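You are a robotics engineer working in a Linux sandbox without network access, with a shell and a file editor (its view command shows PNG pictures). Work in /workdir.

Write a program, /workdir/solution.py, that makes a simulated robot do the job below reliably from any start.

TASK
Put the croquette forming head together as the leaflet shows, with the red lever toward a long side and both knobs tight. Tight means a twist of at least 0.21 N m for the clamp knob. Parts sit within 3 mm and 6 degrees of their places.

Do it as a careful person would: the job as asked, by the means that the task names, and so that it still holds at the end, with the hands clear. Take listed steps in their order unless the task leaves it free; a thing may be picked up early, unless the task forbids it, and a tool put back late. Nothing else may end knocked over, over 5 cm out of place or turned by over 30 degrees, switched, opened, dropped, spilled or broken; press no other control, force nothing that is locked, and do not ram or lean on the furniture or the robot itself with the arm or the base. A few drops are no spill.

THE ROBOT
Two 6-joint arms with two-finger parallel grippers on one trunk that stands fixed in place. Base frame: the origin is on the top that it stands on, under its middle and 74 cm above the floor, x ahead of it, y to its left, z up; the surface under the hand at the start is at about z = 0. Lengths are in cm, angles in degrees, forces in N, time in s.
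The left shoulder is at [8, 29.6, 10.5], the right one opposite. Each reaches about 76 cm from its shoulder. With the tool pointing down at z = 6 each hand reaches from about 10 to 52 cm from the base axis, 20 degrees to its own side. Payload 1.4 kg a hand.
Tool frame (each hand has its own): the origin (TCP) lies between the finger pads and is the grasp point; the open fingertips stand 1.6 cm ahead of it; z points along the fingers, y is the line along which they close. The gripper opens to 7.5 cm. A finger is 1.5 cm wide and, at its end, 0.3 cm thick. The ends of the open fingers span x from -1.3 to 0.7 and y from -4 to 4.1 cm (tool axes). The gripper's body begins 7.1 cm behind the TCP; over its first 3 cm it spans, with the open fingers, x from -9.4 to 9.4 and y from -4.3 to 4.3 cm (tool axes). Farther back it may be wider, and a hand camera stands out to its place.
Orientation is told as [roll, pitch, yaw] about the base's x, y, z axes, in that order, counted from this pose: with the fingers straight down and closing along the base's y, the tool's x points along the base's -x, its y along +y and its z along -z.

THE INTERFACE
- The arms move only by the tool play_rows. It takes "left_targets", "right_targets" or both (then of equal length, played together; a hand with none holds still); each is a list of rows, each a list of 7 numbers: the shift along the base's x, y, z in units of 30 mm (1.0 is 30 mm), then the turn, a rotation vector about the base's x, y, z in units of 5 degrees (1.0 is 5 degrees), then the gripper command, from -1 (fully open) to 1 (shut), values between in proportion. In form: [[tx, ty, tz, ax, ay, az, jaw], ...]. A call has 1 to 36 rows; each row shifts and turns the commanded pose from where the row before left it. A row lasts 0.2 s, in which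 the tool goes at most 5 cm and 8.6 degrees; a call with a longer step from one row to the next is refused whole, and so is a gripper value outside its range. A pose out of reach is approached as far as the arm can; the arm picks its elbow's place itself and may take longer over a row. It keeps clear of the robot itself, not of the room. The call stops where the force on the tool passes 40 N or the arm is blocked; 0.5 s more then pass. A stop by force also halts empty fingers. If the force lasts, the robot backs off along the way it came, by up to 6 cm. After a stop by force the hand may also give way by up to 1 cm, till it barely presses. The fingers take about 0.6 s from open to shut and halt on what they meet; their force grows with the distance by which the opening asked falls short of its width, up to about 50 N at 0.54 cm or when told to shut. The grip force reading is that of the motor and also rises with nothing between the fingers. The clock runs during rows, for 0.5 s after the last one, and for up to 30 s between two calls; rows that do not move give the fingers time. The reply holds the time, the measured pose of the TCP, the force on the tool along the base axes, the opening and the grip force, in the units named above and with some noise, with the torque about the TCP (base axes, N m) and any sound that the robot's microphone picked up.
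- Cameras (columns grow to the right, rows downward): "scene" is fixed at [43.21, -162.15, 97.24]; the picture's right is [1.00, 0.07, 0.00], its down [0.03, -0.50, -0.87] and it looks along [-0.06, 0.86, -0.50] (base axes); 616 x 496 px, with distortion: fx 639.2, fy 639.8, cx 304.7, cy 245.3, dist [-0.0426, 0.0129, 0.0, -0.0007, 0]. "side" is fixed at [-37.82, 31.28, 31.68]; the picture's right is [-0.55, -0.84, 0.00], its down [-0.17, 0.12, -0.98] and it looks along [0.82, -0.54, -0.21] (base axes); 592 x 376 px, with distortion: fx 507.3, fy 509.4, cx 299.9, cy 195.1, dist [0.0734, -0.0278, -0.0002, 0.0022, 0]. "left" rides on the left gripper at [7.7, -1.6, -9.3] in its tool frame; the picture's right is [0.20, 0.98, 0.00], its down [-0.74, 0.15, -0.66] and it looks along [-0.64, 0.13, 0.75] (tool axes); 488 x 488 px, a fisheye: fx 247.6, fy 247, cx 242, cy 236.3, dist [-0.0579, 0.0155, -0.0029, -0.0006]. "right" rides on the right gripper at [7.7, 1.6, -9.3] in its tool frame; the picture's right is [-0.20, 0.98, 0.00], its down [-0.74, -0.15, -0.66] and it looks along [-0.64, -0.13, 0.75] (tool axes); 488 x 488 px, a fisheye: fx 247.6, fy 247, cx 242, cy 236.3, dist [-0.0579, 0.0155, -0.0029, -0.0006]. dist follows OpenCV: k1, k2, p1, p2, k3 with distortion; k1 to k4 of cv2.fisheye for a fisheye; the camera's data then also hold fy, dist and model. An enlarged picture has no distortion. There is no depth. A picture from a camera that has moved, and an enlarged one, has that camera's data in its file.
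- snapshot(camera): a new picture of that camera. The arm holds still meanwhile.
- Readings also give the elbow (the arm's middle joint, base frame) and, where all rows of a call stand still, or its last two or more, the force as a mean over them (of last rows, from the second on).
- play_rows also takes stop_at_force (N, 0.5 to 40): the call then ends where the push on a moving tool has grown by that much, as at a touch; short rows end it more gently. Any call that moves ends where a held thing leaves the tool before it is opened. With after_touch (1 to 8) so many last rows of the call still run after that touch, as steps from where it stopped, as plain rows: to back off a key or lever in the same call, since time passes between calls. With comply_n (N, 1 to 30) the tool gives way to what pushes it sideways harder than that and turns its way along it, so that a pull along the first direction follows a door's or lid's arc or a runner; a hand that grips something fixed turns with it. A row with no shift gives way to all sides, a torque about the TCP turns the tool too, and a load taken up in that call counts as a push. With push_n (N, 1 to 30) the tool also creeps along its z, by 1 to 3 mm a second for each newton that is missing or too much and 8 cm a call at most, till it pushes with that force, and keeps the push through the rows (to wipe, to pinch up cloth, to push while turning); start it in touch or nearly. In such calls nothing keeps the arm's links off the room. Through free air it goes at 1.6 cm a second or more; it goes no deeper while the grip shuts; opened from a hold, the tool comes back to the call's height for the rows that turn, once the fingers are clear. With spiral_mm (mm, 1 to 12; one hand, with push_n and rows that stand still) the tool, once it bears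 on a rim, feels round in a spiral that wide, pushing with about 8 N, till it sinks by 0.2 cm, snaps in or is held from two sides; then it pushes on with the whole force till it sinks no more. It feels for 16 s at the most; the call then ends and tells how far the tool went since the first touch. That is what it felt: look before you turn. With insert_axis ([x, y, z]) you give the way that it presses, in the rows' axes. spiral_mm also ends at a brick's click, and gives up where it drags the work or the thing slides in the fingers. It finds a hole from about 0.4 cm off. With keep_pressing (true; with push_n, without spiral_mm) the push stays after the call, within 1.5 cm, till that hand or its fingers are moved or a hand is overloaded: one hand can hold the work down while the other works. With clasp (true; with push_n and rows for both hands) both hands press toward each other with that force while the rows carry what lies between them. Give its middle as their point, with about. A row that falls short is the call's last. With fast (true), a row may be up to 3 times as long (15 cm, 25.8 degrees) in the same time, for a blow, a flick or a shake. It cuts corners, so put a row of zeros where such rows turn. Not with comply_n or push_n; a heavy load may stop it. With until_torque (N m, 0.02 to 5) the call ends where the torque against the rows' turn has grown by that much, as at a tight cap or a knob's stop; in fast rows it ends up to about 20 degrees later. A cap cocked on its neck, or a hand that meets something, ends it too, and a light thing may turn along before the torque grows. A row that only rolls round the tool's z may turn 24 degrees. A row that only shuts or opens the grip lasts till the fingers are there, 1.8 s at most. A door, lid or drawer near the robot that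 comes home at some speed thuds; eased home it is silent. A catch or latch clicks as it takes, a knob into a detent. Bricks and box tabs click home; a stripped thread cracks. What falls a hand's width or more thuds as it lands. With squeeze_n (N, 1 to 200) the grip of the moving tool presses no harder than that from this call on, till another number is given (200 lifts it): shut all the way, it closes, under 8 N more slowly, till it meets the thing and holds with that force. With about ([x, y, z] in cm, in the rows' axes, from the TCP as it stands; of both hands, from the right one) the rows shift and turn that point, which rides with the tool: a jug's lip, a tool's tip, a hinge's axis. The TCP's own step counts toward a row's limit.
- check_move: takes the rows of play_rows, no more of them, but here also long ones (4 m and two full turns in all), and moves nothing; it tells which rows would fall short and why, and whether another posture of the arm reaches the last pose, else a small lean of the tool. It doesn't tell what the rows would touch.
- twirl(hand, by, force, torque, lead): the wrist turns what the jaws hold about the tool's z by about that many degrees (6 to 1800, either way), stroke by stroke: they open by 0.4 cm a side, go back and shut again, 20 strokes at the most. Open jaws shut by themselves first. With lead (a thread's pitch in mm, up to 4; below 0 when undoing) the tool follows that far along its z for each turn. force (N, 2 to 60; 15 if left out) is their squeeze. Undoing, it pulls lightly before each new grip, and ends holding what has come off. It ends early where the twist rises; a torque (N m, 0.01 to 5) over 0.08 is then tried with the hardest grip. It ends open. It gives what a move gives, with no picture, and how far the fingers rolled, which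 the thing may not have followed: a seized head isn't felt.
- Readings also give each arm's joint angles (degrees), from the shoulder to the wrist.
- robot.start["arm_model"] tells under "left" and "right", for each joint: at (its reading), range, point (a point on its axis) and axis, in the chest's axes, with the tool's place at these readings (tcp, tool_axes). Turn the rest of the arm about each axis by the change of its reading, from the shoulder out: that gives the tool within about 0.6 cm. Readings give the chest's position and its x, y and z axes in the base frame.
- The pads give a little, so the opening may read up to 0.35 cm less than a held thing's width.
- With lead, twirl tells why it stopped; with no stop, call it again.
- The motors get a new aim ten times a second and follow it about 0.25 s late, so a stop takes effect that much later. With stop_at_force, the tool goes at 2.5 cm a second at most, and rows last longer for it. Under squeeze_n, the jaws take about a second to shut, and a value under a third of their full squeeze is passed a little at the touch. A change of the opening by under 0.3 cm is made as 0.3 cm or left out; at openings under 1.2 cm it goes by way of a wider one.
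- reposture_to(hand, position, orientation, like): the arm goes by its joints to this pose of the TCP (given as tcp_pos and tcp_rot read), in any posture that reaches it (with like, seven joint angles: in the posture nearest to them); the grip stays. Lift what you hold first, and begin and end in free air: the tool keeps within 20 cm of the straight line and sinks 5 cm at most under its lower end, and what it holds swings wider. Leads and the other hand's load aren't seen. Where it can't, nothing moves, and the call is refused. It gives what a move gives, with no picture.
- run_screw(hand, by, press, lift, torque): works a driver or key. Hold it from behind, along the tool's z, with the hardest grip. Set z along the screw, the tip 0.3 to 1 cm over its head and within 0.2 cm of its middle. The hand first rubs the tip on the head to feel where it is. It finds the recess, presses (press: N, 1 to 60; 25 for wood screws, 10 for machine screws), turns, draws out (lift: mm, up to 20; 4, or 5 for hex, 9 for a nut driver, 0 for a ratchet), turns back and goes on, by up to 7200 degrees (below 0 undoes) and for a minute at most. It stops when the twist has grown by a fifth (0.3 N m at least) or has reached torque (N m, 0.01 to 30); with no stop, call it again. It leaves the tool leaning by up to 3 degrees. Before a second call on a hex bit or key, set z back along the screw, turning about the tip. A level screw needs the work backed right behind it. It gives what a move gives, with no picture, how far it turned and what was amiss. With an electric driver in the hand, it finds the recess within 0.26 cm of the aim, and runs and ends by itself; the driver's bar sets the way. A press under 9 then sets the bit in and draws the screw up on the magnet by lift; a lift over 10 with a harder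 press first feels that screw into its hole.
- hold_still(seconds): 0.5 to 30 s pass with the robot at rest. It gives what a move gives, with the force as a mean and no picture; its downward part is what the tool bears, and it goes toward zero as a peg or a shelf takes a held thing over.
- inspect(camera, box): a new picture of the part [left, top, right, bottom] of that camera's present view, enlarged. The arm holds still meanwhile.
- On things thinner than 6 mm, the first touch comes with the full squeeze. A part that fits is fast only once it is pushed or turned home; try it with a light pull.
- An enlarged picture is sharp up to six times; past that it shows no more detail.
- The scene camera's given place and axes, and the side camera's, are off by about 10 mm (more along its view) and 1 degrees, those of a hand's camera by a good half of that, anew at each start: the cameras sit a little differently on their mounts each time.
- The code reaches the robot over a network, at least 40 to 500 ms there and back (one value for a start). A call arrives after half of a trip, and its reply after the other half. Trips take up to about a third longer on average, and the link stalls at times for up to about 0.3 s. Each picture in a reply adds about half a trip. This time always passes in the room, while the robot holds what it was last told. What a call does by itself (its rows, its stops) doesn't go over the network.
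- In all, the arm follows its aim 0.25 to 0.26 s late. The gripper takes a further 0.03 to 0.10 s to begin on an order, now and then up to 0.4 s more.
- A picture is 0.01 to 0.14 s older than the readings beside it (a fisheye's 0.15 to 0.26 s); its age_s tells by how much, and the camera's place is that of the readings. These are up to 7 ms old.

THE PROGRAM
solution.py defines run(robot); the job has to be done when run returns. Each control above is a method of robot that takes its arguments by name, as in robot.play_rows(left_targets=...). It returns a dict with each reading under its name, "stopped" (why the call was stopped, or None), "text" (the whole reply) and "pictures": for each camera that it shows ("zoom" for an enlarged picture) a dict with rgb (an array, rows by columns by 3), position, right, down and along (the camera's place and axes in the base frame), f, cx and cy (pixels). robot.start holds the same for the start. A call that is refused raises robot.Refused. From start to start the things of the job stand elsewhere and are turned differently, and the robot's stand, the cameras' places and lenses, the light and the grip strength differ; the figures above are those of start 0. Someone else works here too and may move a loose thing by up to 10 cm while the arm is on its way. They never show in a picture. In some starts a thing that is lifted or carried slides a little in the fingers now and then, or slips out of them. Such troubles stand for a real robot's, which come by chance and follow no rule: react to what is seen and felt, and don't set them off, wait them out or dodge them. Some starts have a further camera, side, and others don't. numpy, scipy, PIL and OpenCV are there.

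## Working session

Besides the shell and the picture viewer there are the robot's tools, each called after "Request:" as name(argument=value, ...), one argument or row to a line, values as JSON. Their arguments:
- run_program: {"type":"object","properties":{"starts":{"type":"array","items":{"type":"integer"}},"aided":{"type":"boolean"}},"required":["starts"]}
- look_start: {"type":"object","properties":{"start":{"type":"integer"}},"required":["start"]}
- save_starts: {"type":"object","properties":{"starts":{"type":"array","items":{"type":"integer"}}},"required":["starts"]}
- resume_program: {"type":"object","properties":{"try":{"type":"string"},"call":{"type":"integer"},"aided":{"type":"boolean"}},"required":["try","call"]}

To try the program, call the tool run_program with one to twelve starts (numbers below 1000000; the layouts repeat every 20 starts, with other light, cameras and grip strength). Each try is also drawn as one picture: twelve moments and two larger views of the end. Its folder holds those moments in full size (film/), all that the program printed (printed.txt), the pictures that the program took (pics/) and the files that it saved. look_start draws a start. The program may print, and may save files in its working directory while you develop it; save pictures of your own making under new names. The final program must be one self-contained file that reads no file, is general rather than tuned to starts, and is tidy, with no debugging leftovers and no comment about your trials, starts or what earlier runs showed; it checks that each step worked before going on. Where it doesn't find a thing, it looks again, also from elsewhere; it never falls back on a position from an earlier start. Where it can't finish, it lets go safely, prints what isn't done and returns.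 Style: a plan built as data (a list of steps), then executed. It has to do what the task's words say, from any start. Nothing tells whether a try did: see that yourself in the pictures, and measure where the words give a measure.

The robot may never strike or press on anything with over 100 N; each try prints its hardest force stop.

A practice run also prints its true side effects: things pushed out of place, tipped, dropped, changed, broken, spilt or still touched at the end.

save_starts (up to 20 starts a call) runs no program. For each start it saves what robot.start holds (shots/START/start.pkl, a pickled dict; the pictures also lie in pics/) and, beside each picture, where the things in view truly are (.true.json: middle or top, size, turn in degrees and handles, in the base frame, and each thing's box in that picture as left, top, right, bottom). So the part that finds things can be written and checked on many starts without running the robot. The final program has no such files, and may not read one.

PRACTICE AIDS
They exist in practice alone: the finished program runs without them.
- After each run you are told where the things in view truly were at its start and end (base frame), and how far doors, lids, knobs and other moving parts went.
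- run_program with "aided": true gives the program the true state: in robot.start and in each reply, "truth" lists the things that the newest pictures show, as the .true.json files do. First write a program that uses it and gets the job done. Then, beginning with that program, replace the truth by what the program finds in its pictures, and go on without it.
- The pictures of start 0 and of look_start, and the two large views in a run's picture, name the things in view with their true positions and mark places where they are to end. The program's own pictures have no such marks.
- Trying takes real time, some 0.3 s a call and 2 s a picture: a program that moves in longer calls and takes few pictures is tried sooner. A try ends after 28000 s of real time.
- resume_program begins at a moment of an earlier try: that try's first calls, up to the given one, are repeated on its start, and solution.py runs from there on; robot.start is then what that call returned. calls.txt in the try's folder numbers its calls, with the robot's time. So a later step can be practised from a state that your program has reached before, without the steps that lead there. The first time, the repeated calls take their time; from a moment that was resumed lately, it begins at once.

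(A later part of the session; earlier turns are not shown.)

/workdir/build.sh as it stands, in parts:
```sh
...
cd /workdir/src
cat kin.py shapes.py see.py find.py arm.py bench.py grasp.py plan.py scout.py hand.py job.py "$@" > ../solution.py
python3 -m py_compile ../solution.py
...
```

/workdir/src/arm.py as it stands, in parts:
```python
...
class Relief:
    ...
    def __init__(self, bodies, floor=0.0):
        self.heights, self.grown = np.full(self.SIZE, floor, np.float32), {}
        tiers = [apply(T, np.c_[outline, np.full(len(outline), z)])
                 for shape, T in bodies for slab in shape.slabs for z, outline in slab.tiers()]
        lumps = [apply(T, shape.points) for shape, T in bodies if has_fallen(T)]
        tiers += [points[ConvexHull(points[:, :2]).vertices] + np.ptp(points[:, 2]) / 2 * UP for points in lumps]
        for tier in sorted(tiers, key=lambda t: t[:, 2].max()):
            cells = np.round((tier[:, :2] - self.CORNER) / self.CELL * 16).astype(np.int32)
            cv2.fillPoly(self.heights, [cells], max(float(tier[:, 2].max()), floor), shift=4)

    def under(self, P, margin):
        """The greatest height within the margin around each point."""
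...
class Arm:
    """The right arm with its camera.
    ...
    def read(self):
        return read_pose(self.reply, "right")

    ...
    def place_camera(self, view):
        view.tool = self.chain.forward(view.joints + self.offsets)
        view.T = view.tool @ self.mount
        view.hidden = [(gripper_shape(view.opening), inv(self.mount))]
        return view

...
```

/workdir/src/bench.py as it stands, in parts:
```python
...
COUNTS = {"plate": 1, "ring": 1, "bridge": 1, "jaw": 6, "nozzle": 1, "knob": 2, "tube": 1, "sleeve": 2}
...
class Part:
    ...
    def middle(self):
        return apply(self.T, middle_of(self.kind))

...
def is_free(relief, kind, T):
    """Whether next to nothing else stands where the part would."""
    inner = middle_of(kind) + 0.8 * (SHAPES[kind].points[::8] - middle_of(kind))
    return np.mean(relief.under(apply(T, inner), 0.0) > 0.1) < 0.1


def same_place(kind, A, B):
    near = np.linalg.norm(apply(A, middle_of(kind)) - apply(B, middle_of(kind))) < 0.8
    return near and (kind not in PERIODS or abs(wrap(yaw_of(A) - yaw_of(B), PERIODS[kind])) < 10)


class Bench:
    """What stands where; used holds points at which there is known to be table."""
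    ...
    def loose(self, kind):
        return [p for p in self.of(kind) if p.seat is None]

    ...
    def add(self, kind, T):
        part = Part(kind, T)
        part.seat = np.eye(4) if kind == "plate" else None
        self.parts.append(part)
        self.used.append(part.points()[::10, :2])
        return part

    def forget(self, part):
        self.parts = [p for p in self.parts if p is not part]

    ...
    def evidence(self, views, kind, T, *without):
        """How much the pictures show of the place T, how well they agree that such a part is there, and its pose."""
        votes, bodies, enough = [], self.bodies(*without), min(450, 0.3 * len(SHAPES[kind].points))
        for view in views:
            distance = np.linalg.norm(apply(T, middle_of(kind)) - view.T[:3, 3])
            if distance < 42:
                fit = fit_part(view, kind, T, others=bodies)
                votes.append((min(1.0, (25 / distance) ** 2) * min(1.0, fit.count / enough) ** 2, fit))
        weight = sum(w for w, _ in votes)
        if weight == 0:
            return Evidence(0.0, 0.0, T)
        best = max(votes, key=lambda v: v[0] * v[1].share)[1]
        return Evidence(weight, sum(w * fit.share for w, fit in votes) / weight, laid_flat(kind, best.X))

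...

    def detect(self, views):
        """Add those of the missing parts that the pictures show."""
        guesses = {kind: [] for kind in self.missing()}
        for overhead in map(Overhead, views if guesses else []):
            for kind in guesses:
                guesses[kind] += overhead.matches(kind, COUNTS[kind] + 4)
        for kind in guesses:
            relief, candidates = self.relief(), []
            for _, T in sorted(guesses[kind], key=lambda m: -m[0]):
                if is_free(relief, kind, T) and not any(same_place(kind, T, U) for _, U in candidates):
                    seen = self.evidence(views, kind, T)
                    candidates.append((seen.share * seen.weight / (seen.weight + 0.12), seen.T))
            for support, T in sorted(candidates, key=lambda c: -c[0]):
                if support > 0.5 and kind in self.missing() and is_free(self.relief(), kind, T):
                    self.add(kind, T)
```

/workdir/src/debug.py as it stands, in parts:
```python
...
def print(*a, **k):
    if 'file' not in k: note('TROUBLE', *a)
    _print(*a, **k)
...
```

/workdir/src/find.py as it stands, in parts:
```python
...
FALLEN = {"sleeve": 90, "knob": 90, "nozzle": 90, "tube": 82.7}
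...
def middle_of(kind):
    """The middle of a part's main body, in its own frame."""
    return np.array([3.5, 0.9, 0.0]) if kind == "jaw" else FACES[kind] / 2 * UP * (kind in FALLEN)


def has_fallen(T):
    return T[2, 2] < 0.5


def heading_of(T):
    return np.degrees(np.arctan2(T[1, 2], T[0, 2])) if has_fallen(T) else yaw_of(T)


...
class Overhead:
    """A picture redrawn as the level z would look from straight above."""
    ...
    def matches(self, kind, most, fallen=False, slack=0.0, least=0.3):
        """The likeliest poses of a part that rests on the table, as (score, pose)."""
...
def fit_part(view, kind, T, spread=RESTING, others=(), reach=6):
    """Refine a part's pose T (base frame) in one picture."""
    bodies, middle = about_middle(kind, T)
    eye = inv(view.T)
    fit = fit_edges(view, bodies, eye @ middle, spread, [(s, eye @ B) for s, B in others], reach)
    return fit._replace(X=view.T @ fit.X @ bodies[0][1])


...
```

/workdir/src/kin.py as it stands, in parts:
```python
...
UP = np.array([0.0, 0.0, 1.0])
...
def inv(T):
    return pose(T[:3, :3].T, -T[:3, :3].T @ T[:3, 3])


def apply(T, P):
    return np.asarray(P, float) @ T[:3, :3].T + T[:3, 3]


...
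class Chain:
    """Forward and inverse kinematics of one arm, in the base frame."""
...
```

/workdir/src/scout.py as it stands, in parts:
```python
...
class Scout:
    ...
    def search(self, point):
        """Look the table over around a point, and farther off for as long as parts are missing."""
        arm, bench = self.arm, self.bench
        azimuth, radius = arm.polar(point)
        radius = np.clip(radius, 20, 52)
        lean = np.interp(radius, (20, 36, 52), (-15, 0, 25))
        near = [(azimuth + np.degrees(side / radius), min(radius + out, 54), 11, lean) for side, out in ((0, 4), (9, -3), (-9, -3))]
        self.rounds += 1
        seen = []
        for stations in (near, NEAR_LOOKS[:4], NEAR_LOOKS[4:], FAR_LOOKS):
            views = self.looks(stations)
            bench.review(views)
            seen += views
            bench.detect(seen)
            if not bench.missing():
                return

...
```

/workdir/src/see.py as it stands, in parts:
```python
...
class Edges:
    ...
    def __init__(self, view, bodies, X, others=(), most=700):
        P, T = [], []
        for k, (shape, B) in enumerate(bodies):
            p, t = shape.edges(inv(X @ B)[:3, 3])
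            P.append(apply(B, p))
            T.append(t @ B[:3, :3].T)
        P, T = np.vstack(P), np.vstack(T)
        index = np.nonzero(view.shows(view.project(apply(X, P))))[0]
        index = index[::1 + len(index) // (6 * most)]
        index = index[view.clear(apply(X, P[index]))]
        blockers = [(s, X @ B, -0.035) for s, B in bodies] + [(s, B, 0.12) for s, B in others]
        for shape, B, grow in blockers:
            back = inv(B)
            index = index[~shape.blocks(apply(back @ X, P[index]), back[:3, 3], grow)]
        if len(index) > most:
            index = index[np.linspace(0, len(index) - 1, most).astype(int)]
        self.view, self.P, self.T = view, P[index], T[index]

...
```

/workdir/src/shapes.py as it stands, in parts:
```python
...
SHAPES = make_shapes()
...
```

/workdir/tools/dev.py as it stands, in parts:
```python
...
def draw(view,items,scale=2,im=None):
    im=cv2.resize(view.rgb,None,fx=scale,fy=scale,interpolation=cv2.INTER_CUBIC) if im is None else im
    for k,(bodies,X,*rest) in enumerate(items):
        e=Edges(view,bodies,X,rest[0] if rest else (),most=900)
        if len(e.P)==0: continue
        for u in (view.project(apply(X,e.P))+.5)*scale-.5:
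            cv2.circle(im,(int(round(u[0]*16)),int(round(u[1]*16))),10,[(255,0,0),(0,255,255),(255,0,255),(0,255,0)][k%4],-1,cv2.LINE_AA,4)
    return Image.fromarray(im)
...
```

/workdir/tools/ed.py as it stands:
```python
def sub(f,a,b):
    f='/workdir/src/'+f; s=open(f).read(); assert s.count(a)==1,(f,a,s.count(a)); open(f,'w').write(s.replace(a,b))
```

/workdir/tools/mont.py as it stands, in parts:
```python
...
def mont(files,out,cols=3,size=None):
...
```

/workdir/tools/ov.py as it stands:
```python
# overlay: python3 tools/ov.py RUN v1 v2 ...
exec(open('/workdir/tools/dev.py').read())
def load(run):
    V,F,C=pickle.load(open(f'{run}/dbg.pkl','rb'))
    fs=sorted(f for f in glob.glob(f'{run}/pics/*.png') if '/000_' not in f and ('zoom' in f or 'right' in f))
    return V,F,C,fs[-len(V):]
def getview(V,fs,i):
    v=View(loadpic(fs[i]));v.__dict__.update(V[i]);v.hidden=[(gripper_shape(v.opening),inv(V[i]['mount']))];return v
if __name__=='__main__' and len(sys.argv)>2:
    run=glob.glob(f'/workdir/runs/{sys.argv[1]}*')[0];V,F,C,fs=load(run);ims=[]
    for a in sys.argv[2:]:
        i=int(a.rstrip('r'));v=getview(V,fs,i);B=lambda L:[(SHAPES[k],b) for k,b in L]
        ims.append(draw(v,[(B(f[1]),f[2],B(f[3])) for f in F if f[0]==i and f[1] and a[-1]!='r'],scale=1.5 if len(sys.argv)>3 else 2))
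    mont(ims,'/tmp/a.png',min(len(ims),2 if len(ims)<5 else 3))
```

View /tmp/a.png

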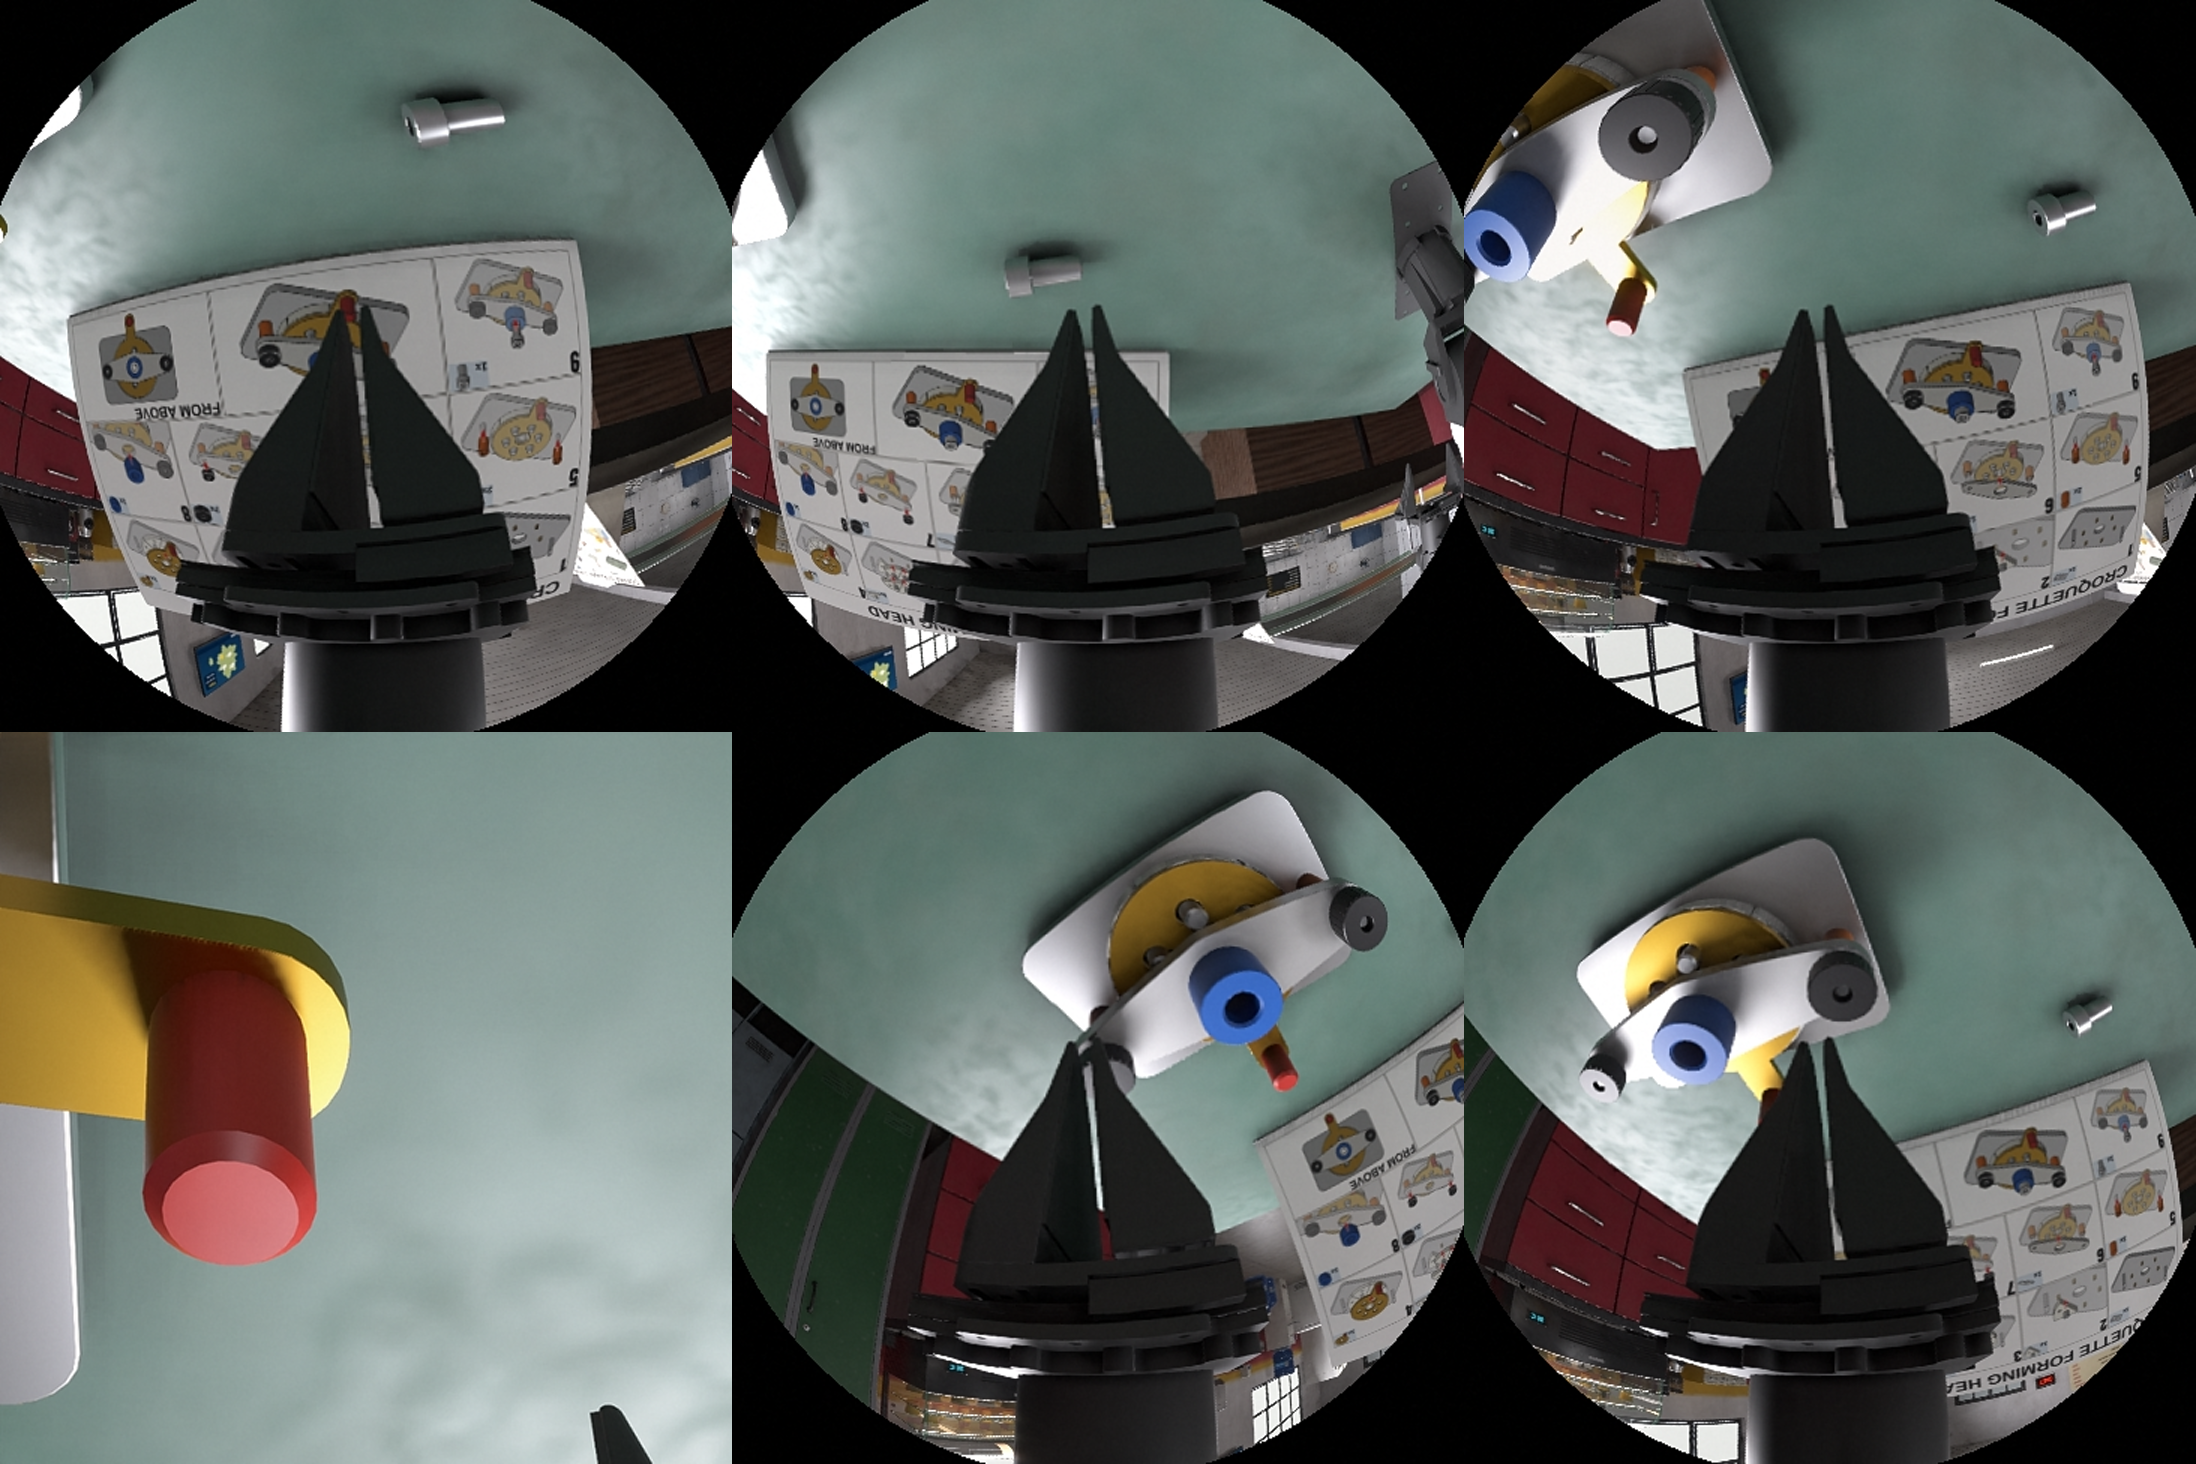

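```bash
cd /workdir; cat > /tmp/e.py <<'E'
exec(open('/workdir/tools/ed.py').read())
sub('arm.py','''        tiers = [apply(T, np.c_[outline, np.full(len(outline), z)])
                 for shape, T in bodies for slab in shape.slabs for z, outline in slab.tiers()]
        lumps = [apply(T, shape.points) for shape, T in bodies if has_fallen(T)]
        tiers += [points[ConvexHull(points[:, :2]).vertices] + np.ptp(points[:, 2]) / 2 * UP for points in lumps]
        for tier in sorted(tiers, key=lambda t: t[:, 2].max()):
            cells = np.round((tier[:, :2] - self.CORNER) / self.CELL * 16).astype(np.int32)
            cv2.fillPoly(self.heights, [cells], max(float(tier[:, 2].max()), floor), shift=4)
''','''        tiers = [apply(T, np.c_[outline, np.full(len(outline), z)])
                 for shape, T in bodies for slab in shape.slabs for z, outline in slab.tiers()]
        tiers = [(points[:, 2].max(), points) for points in tiers]
        for points in (apply(T, shape.points) for shape, T in bodies if has_fallen(T)):
            tiers.append((points[:, 2].max(), points[ConvexHull(points[:, :2]).vertices]))
        for height, outline in sorted(tiers, key=lambda tier: tier[0]):
            cells = np.round((outline[:, :2] - self.CORNER) / self.CELL * 16).astype(np.int32)
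            cv2.fillPoly(self.heights, [cells], max(float(height), floor), shift=4)
''')
sub('bench.py','''    near = np.linalg.norm(apply(A, middle_of(kind)) - apply(B, middle_of(kind))) < 0.8
''','''    near = np.linalg.norm(apply(A, middle_of(kind)) - apply(B, middle_of(kind))) < 0.8 and A[:3, 2] @ B[:3, 2] > 0.98
''')
sub('bench.py','''fit = fit_part(view, kind, T, others=bodies)''','''fit = fit_part(view, kind, T, others=bodies, reach=max(6, 200 / distance))''')
sub('bench.py','''    def detect(self, views):
        """Add those of the missing parts that the pictures show."""''','''    def detect(self, views, fallen_too=False):
        """Add those of the missing parts that the pictures show."""''')
sub('bench.py','''                guesses[kind] += overhead.matches(kind, COUNTS[kind] + 4)
''','''                guesses[kind] += overhead.matches(kind, COUNTS[kind] + 4)
                if fallen_too and kind in FALLEN:
                    guesses[kind] += overhead.matches(kind, 10, fallen=True)
''')
sub('scout.py','bench.detect(seen)','bench.detect(seen, fallen_too=True)')
E
python3 /tmp/e.py
cat > tools/t22.py <<'E'
# replay detection: python3 tools/t22.py RUN stateK kind views...
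import sys,time
_a=sys.argv[:];sys.argv=sys.argv[:1]
exec(open('/workdir/tools/ov.py').read())
def bench_from(run,k):
    d=pickle.load(open(f'{run}/state{k}.pkl','rb'));b=Bench(Chain(d['start'],'right').base)
    for kind,T,seat in d['parts']: b.add(kind,T).seat=seat
    b.fixtures.append((SHAPES['leaflet'],d['leaflet']));b.used=d['used'];return b
if __name__=='__main__' and len(_a)>3:
    run=glob.glob(f'/workdir/runs/{_a[1]}*')[0];V,F,C,fs=load(run);b=bench_from(run,_a[2]);kind=_a[3]
    for p in b.loose(kind): b.forget(p)
    views=[getview(V,fs,int(i)) for i in _a[4:]]
    ev=Bench.evidence
    def ev2(s,views,kind,T,*w):
        e=ev(s,views,kind,T,*w)
        if e.share>.4: print('  ',kind,apply(e.T,middle_of(kind)),'fallen' if has_fallen(e.T) else '',round(heading_of(e.T)),'w %.2f share %.2f sup %.2f'%(e.weight,e.share,e.share*e.weight/(e.weight+.12)))
        return e
    Bench.evidence=ev2;t=time.time();b.detect(views,True);print('t',time.time()-t,[(p.middle(),has_fallen(p.T)) for p in b.loose(kind)])
    ims=[draw(v,[([(s,B) for s,B in b.bodies()[1:]],inv(v.T))],1.5) for v in views[:6]]
    mont(ims,'/tmp/a.png',3)
E
python3 tools/t22.py 025_start54 15 tube 185 186 187;python3 tools/t22.py 025_start54 15 tube 185 186 187 189 190 191 192 193
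```

```text
   tube [33.984 12.099  1.07 ] fallen -42 w 3.00 share 0.52 sup 0.50
   tube [51.85  -9.499  2.2  ]  0 w 0.20 share 0.73 sup 0.46
   tube [34.026 12.145  1.07 ] fallen -41 w 3.00 share 0.57 sup 0.55
   tube [53.821 -9.999  1.07 ] fallen -10 w 0.13 share 0.77 sup 0.41
   tube [ 54.569 -10.305   1.07 ] fallen -4 w 0.42 share 0.55 sup 0.43
   tube [52.577 -9.767  1.07 ] fallen 159 w 0.09 share 0.54 sup 0.23
   tube [33.399 11.439  1.07 ] fallen -35 w 3.00 share 0.44 sup 0.42
t 1.5065772533416748 [(array([34.026, 12.145,  1.07 ]), np.True_)]
   tube [33.984 12.099  1.07 ] fallen -42 w 4.59 share 0.54 sup 0.52
   tube [ 50.936 -22.046   2.2  ]  0 w 0.05 share 0.68 sup 0.19
   tube [34.026 12.145  1.07 ] fallen -41 w 4.52 share 0.57 sup 0.56
   tube [34.017 12.133  1.07 ] fallen -42 w 4.52 share 0.57 sup 0.56
   tube [34.032 12.149  1.07 ] fallen -41 w 4.47 share 0.57 sup 0.55
   tube [ 51.241 -22.585   1.07 ] fallen 157 w 0.11 share 0.69 sup 0.33
   tube [33.399 11.439  1.07 ] fallen -35 w 4.65 share 0.44 sup 0.43
t 4.802694082260132 [(array([34.017, 12.133,  1.07 ]), np.True_)]
```

View /tmp/a.png

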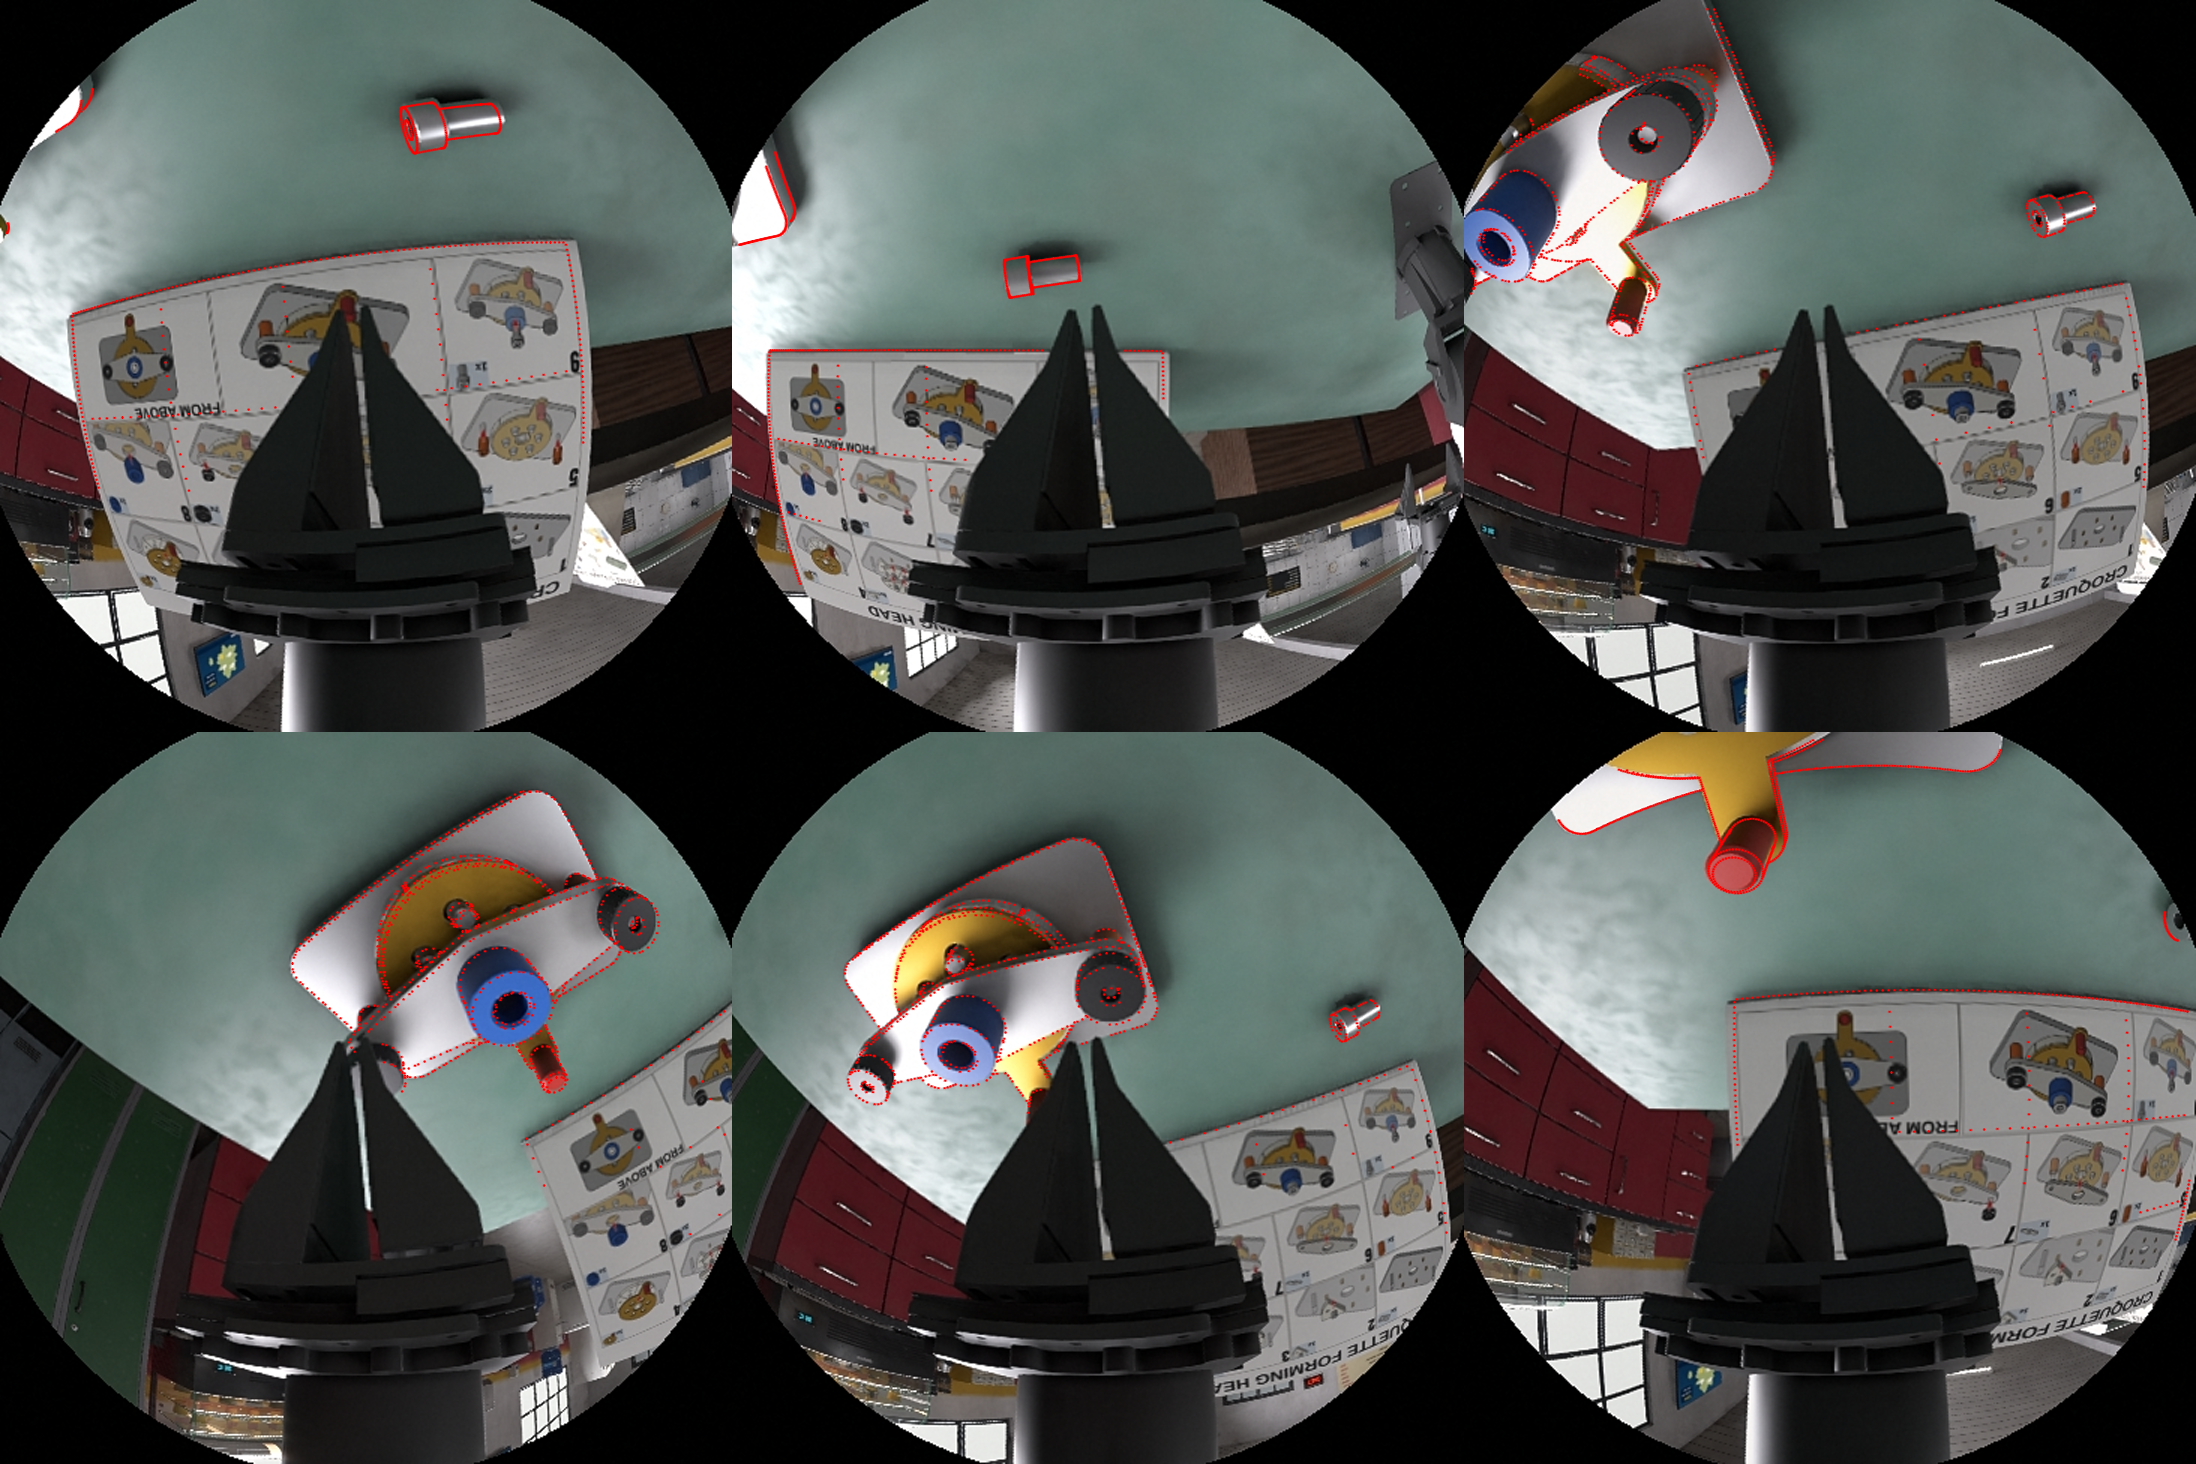

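```bash
cd /workdir; cat > /tmp/e.py <<'E'
exec(open('/workdir/tools/ed.py').read())
sub('see.py','''        blockers = [(s, X @ B, -0.035) for s, B in bodies] + [(s, B, 0.12) for s, B in others]
''','''        berth = 0.12 if view.fisheye is None else 0.4
        blockers = [(s, X @ B, -0.035) for s, B in bodies] + [(s, B, berth) for s, B in others]
''')
E
python3 /tmp/e.py; cat > tools/t23.py <<'E'
# true vs false support in the recorded surveys
exec(open('/workdir/tools/t22.py').read().split("if __name__=='__main__' and len(_a)")[0])
for r in _a[1:]:
    run=glob.glob(f'/workdir/runs/{r}*')[0];V,F,C,fs=load(run);b=bench_from(run,1);d=pickle.load(open(f'{run}/state1.pkl','rb'))
    arm=Arm.__new__(Arm);arm.chain=Chain(d['start'],'right');arm.offsets=d['offsets'];arm.mount=d['mount']
    views=[arm.place_camera(getview(V,fs,i)) for i in range(len(V)) if V[i]['n']<=50 and V[i]['fisheye'] is not None]
    O=[Overhead(v) for v in views];out=[];t=time.time()
    for kind in ('sleeve','knob','nozzle','tube'):
        tr=[b.evidence(views,kind,p.T,p) for p in b.loose(kind)]
        relief=b.relief();fa=[]
        for fallen in (0,1):
            c=[];gs=sorted([m for o in O for m in o.matches(kind,10 if fallen else 6,fallen)],key=lambda m:-m[0])
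            for _,T in gs:
                if is_free(relief,kind,T) and not any(same_place(kind,T,U.T) for U in c): c.append(b.evidence(views,kind,T))
            c=[e for e in c if is_free(relief,kind,e.T)]
            e=max(c,key=lambda e:e.share*e.weight/(e.weight+.12),default=None)
            fa.append('%.2f/w%.1f@%s n%d'%(e.share*e.weight/(e.weight+.12),e.weight,e.T[:2,3].round().astype(int),len(c)) if e else '-')
        print(r[-2:],kind,' '.join('%.2f/w%.1f'%(e.share*e.weight/(e.weight+.12),e.weight) for e in tr),'| false',fa,flush=True)
E
(python3 tools/t23.py 025_start46 025_start48 025_start52 025_start53 025_start54 025_start55 > /tmp/o1.txt &  python3 tools/t23.py 025_start56 025_start57 025_start58 025_start59 025_start63 025_start67 > /tmp/o2.txt; wait); cat /tmp/o1.txt /tmp/o2.txt
```

```text
46 sleeve 0.79/w4.1 0.79/w5.3 | false ['0.41/w4.6@[ 24 -19] n5', '0.49/w4.6@[ 25 -19] n23']
46 knob 0.77/w4.7 0.75/w2.3 | false ['0.38/w4.2@[ 23 -19] n6', '0.49/w0.9@[ 56 -68] n19']
46 nozzle 0.78/w4.2 | false ['0.31/w4.6@[ 24 -19] n5', '0.34/w2.8@[ 42 -54] n26']
46 tube 0.64/w2.9 | false ['0.36/w2.8@[59 -9] n7', '0.41/w4.6@[ 25 -20] n16']
48 sleeve 0.77/w3.1 0.76/w2.9 | false ['0.34/w4.2@[34  5] n4', '0.49/w4.0@[37  4] n29']
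48 knob 0.68/w3.0 0.63/w1.7 | false ['0.39/w4.0@[36  5] n5', '0.38/w1.5@[ 54 -66] n9']
48 nozzle 0.73/w3.0 | false ['0.32/w4.3@[35  4] n6', '0.30/w4.4@[36  2] n33']
48 tube 0.59/w4.8 | false ['0.40/w4.0@[ 38 -37] n23', '0.38/w4.3@[37  2] n10']
52 sleeve 0.78/w2.7 0.78/w4.0 | false ['0.44/w4.1@[15 -8] n9', '0.52/w3.7@[13 -7] n20']
52 knob 0.75/w4.0 0.72/w3.7 | false ['0.43/w3.7@[14 -8] n2', '0.52/w0.5@[ 62 -63] n17']
52 nozzle 0.74/w2.4 | false ['0.34/w3.8@[14 -8] n2', '0.39/w3.8@[14 -6] n14']
52 tube 0.63/w2.9 | false ['0.33/w3.7@[15 -7] n11', '0.42/w4.4@[17 -7] n12']
53 sleeve 0.77/w2.8 0.77/w5.5 | false ['0.41/w1.9@[17 18] n13', '0.51/w3.0@[14  4] n27']
53 knob 0.76/w3.4 0.76/w2.6 | false ['0.39/w2.6@[16  3] n4', '0.52/w0.5@[ 63 -62] n23']
53 nozzle 0.75/w5.2 | false ['0.40/w2.5@[15  3] n6', '0.40/w2.8@[14  5] n37']
53 tube  | false ['0.51/w2.0@[17 17] n22', '0.39/w3.0@[17  5] n17']
54 sleeve 0.79/w3.7 0.79/w3.9 | false ['0.33/w4.7@[29 -6] n11', '0.48/w4.7@[28 -3] n38']
54 knob 0.79/w3.6 0.77/w2.8 | false ['0.41/w5.1@[29 -5] n8', '0.54/w0.5@[ 63 -62] n24']
54 nozzle 0.74/w3.5 | false ['0.34/w4.6@[28 -5] n8', '0.43/w1.6@[ 62 -54] n40']
54 tube 0.65/w1.6 | false ['0.33/w3.3@[47 -1] n13', '0.40/w5.4@[32 -4] n26']
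55 sleeve 0.79/w4.5 0.74/w2.3 | false ['0.43/w6.1@[ 29 -15] n6', '0.50/w6.0@[ 26 -16] n22']
55 knob 0.76/w3.3 0.73/w4.3 | false ['0.42/w6.0@[ 28 -16] n8', '0.44/w6.1@[ 28 -16] n25']
55 nozzle 0.74/w4.2 | false ['0.35/w6.2@[ 27 -16] n7', '0.46/w1.3@[ 64 -57] n24']
55 tube 0.68/w4.9 | false ['0.38/w2.7@[ 66 -38] n14', '0.41/w6.0@[ 30 -14] n14']
56 sleeve 0.73/w5.0 0.70/w1.9 | false ['0.31/w3.3@[18  1] n12', '0.48/w1.5@[ 50 -67] n41']
56 knob 0.72/w4.7 0.69/w3.7 | false ['0.38/w3.1@[18  2] n11', '0.49/w0.4@[ 59 -73] n35']
56 nozzle 0.71/w2.9 | false ['0.33/w3.4@[18 -1] n3', '0.34/w3.3@[18  3] n40']
56 tube 0.59/w3.0 | false ['0.28/w2.2@[63 -6] n12', '0.38/w3.2@[20  0] n27']
57 sleeve 0.79/w3.9 0.78/w3.2 | false ['0.20/w4.0@[ 58 -30] n2', '0.47/w3.3@[ 30 -48] n23']
57 knob 0.69/w2.8 0.67/w4.2 | false ['0.10/w2.3@[45 -8] n2', '0.55/w0.4@[ 56 -72] n20']
57 nozzle 0.75/w3.6 | false ['0.32/w3.4@[ 29 -46] n3', '0.42/w1.3@[ 62 -57] n20']
57 tube 0.59/w5.2 | false ['0.37/w2.7@[19  5] n9', '0.43/w2.7@[ 31 -50] n17']
58 sleeve 0.79/w4.0 0.79/w4.7 | false ['0.45/w2.3@[ 21 -36] n6', '0.55/w2.5@[ 22 -37] n22']
58 knob 0.75/w3.7 0.76/w3.2 | false ['0.36/w4.0@[ 50 -18] n4', '0.50/w0.5@[ 63 -62] n17']
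58 nozzle 0.74/w3.2 | false ['0.38/w2.7@[ 23 -35] n3', '0.37/w2.7@[ 20 -34] n18']
58 tube 0.68/w2.1 | false ['0.35/w4.5@[ 49 -18] n7', '0.45/w0.2@[43 36] n11']
59 sleeve 0.80/w3.9 0.76/w3.7 | false ['0.36/w3.4@[13 -8] n11', '0.54/w3.6@[12 -7] n30']
59 knob 0.71/w4.1 0.70/w2.7 | false ['0.41/w3.7@[14 -8] n9', '0.49/w0.4@[ 59 -76] n19']
59 nozzle 0.73/w2.9 | false ['0.38/w3.4@[13 -8] n4', '0.37/w3.7@[15 -7] n33']
59 tube 0.69/w5.4 | false ['0.41/w4.6@[ 52 -11] n14', '0.42/w3.7@[17 -6] n20']
63 sleeve 0.79/w6.1 0.78/w2.6 | false ['0.37/w4.3@[33  3] n6', '0.46/w3.9@[34  6] n33']
63 knob 0.72/w1.4 0.71/w4.2 | false ['0.39/w4.1@[33  4] n3', '0.47/w0.9@[ 57 -70] n30']
63 nozzle 0.74/w3.2 | false ['0.36/w4.3@[32  3] n6', '0.35/w4.4@[34  4] n32']
63 tube 0.67/w3.8 | false ['0.50/w1.6@[31 15] n17', '0.39/w4.2@[35  4] n30']
67 sleeve 0.78/w4.4 0.74/w2.5 | false ['0.38/w6.3@[ 29 -11] n10', '0.51/w6.3@[ 27 -12] n22']
67 knob 0.75/w4.8 0.71/w2.9 | false ['0.37/w6.3@[ 28 -12] n5', '0.39/w1.7@[ 52 -65] n20']
67 nozzle 0.72/w2.6 | false ['0.31/w5.6@[ 28 -11] n10', '0.37/w2.0@[ 47 -62] n23']
67 tube 0.55/w2.8 | false ['0.31/w2.6@[ 44 -41] n16', '0.39/w6.2@[ 31 -11] n20']
```

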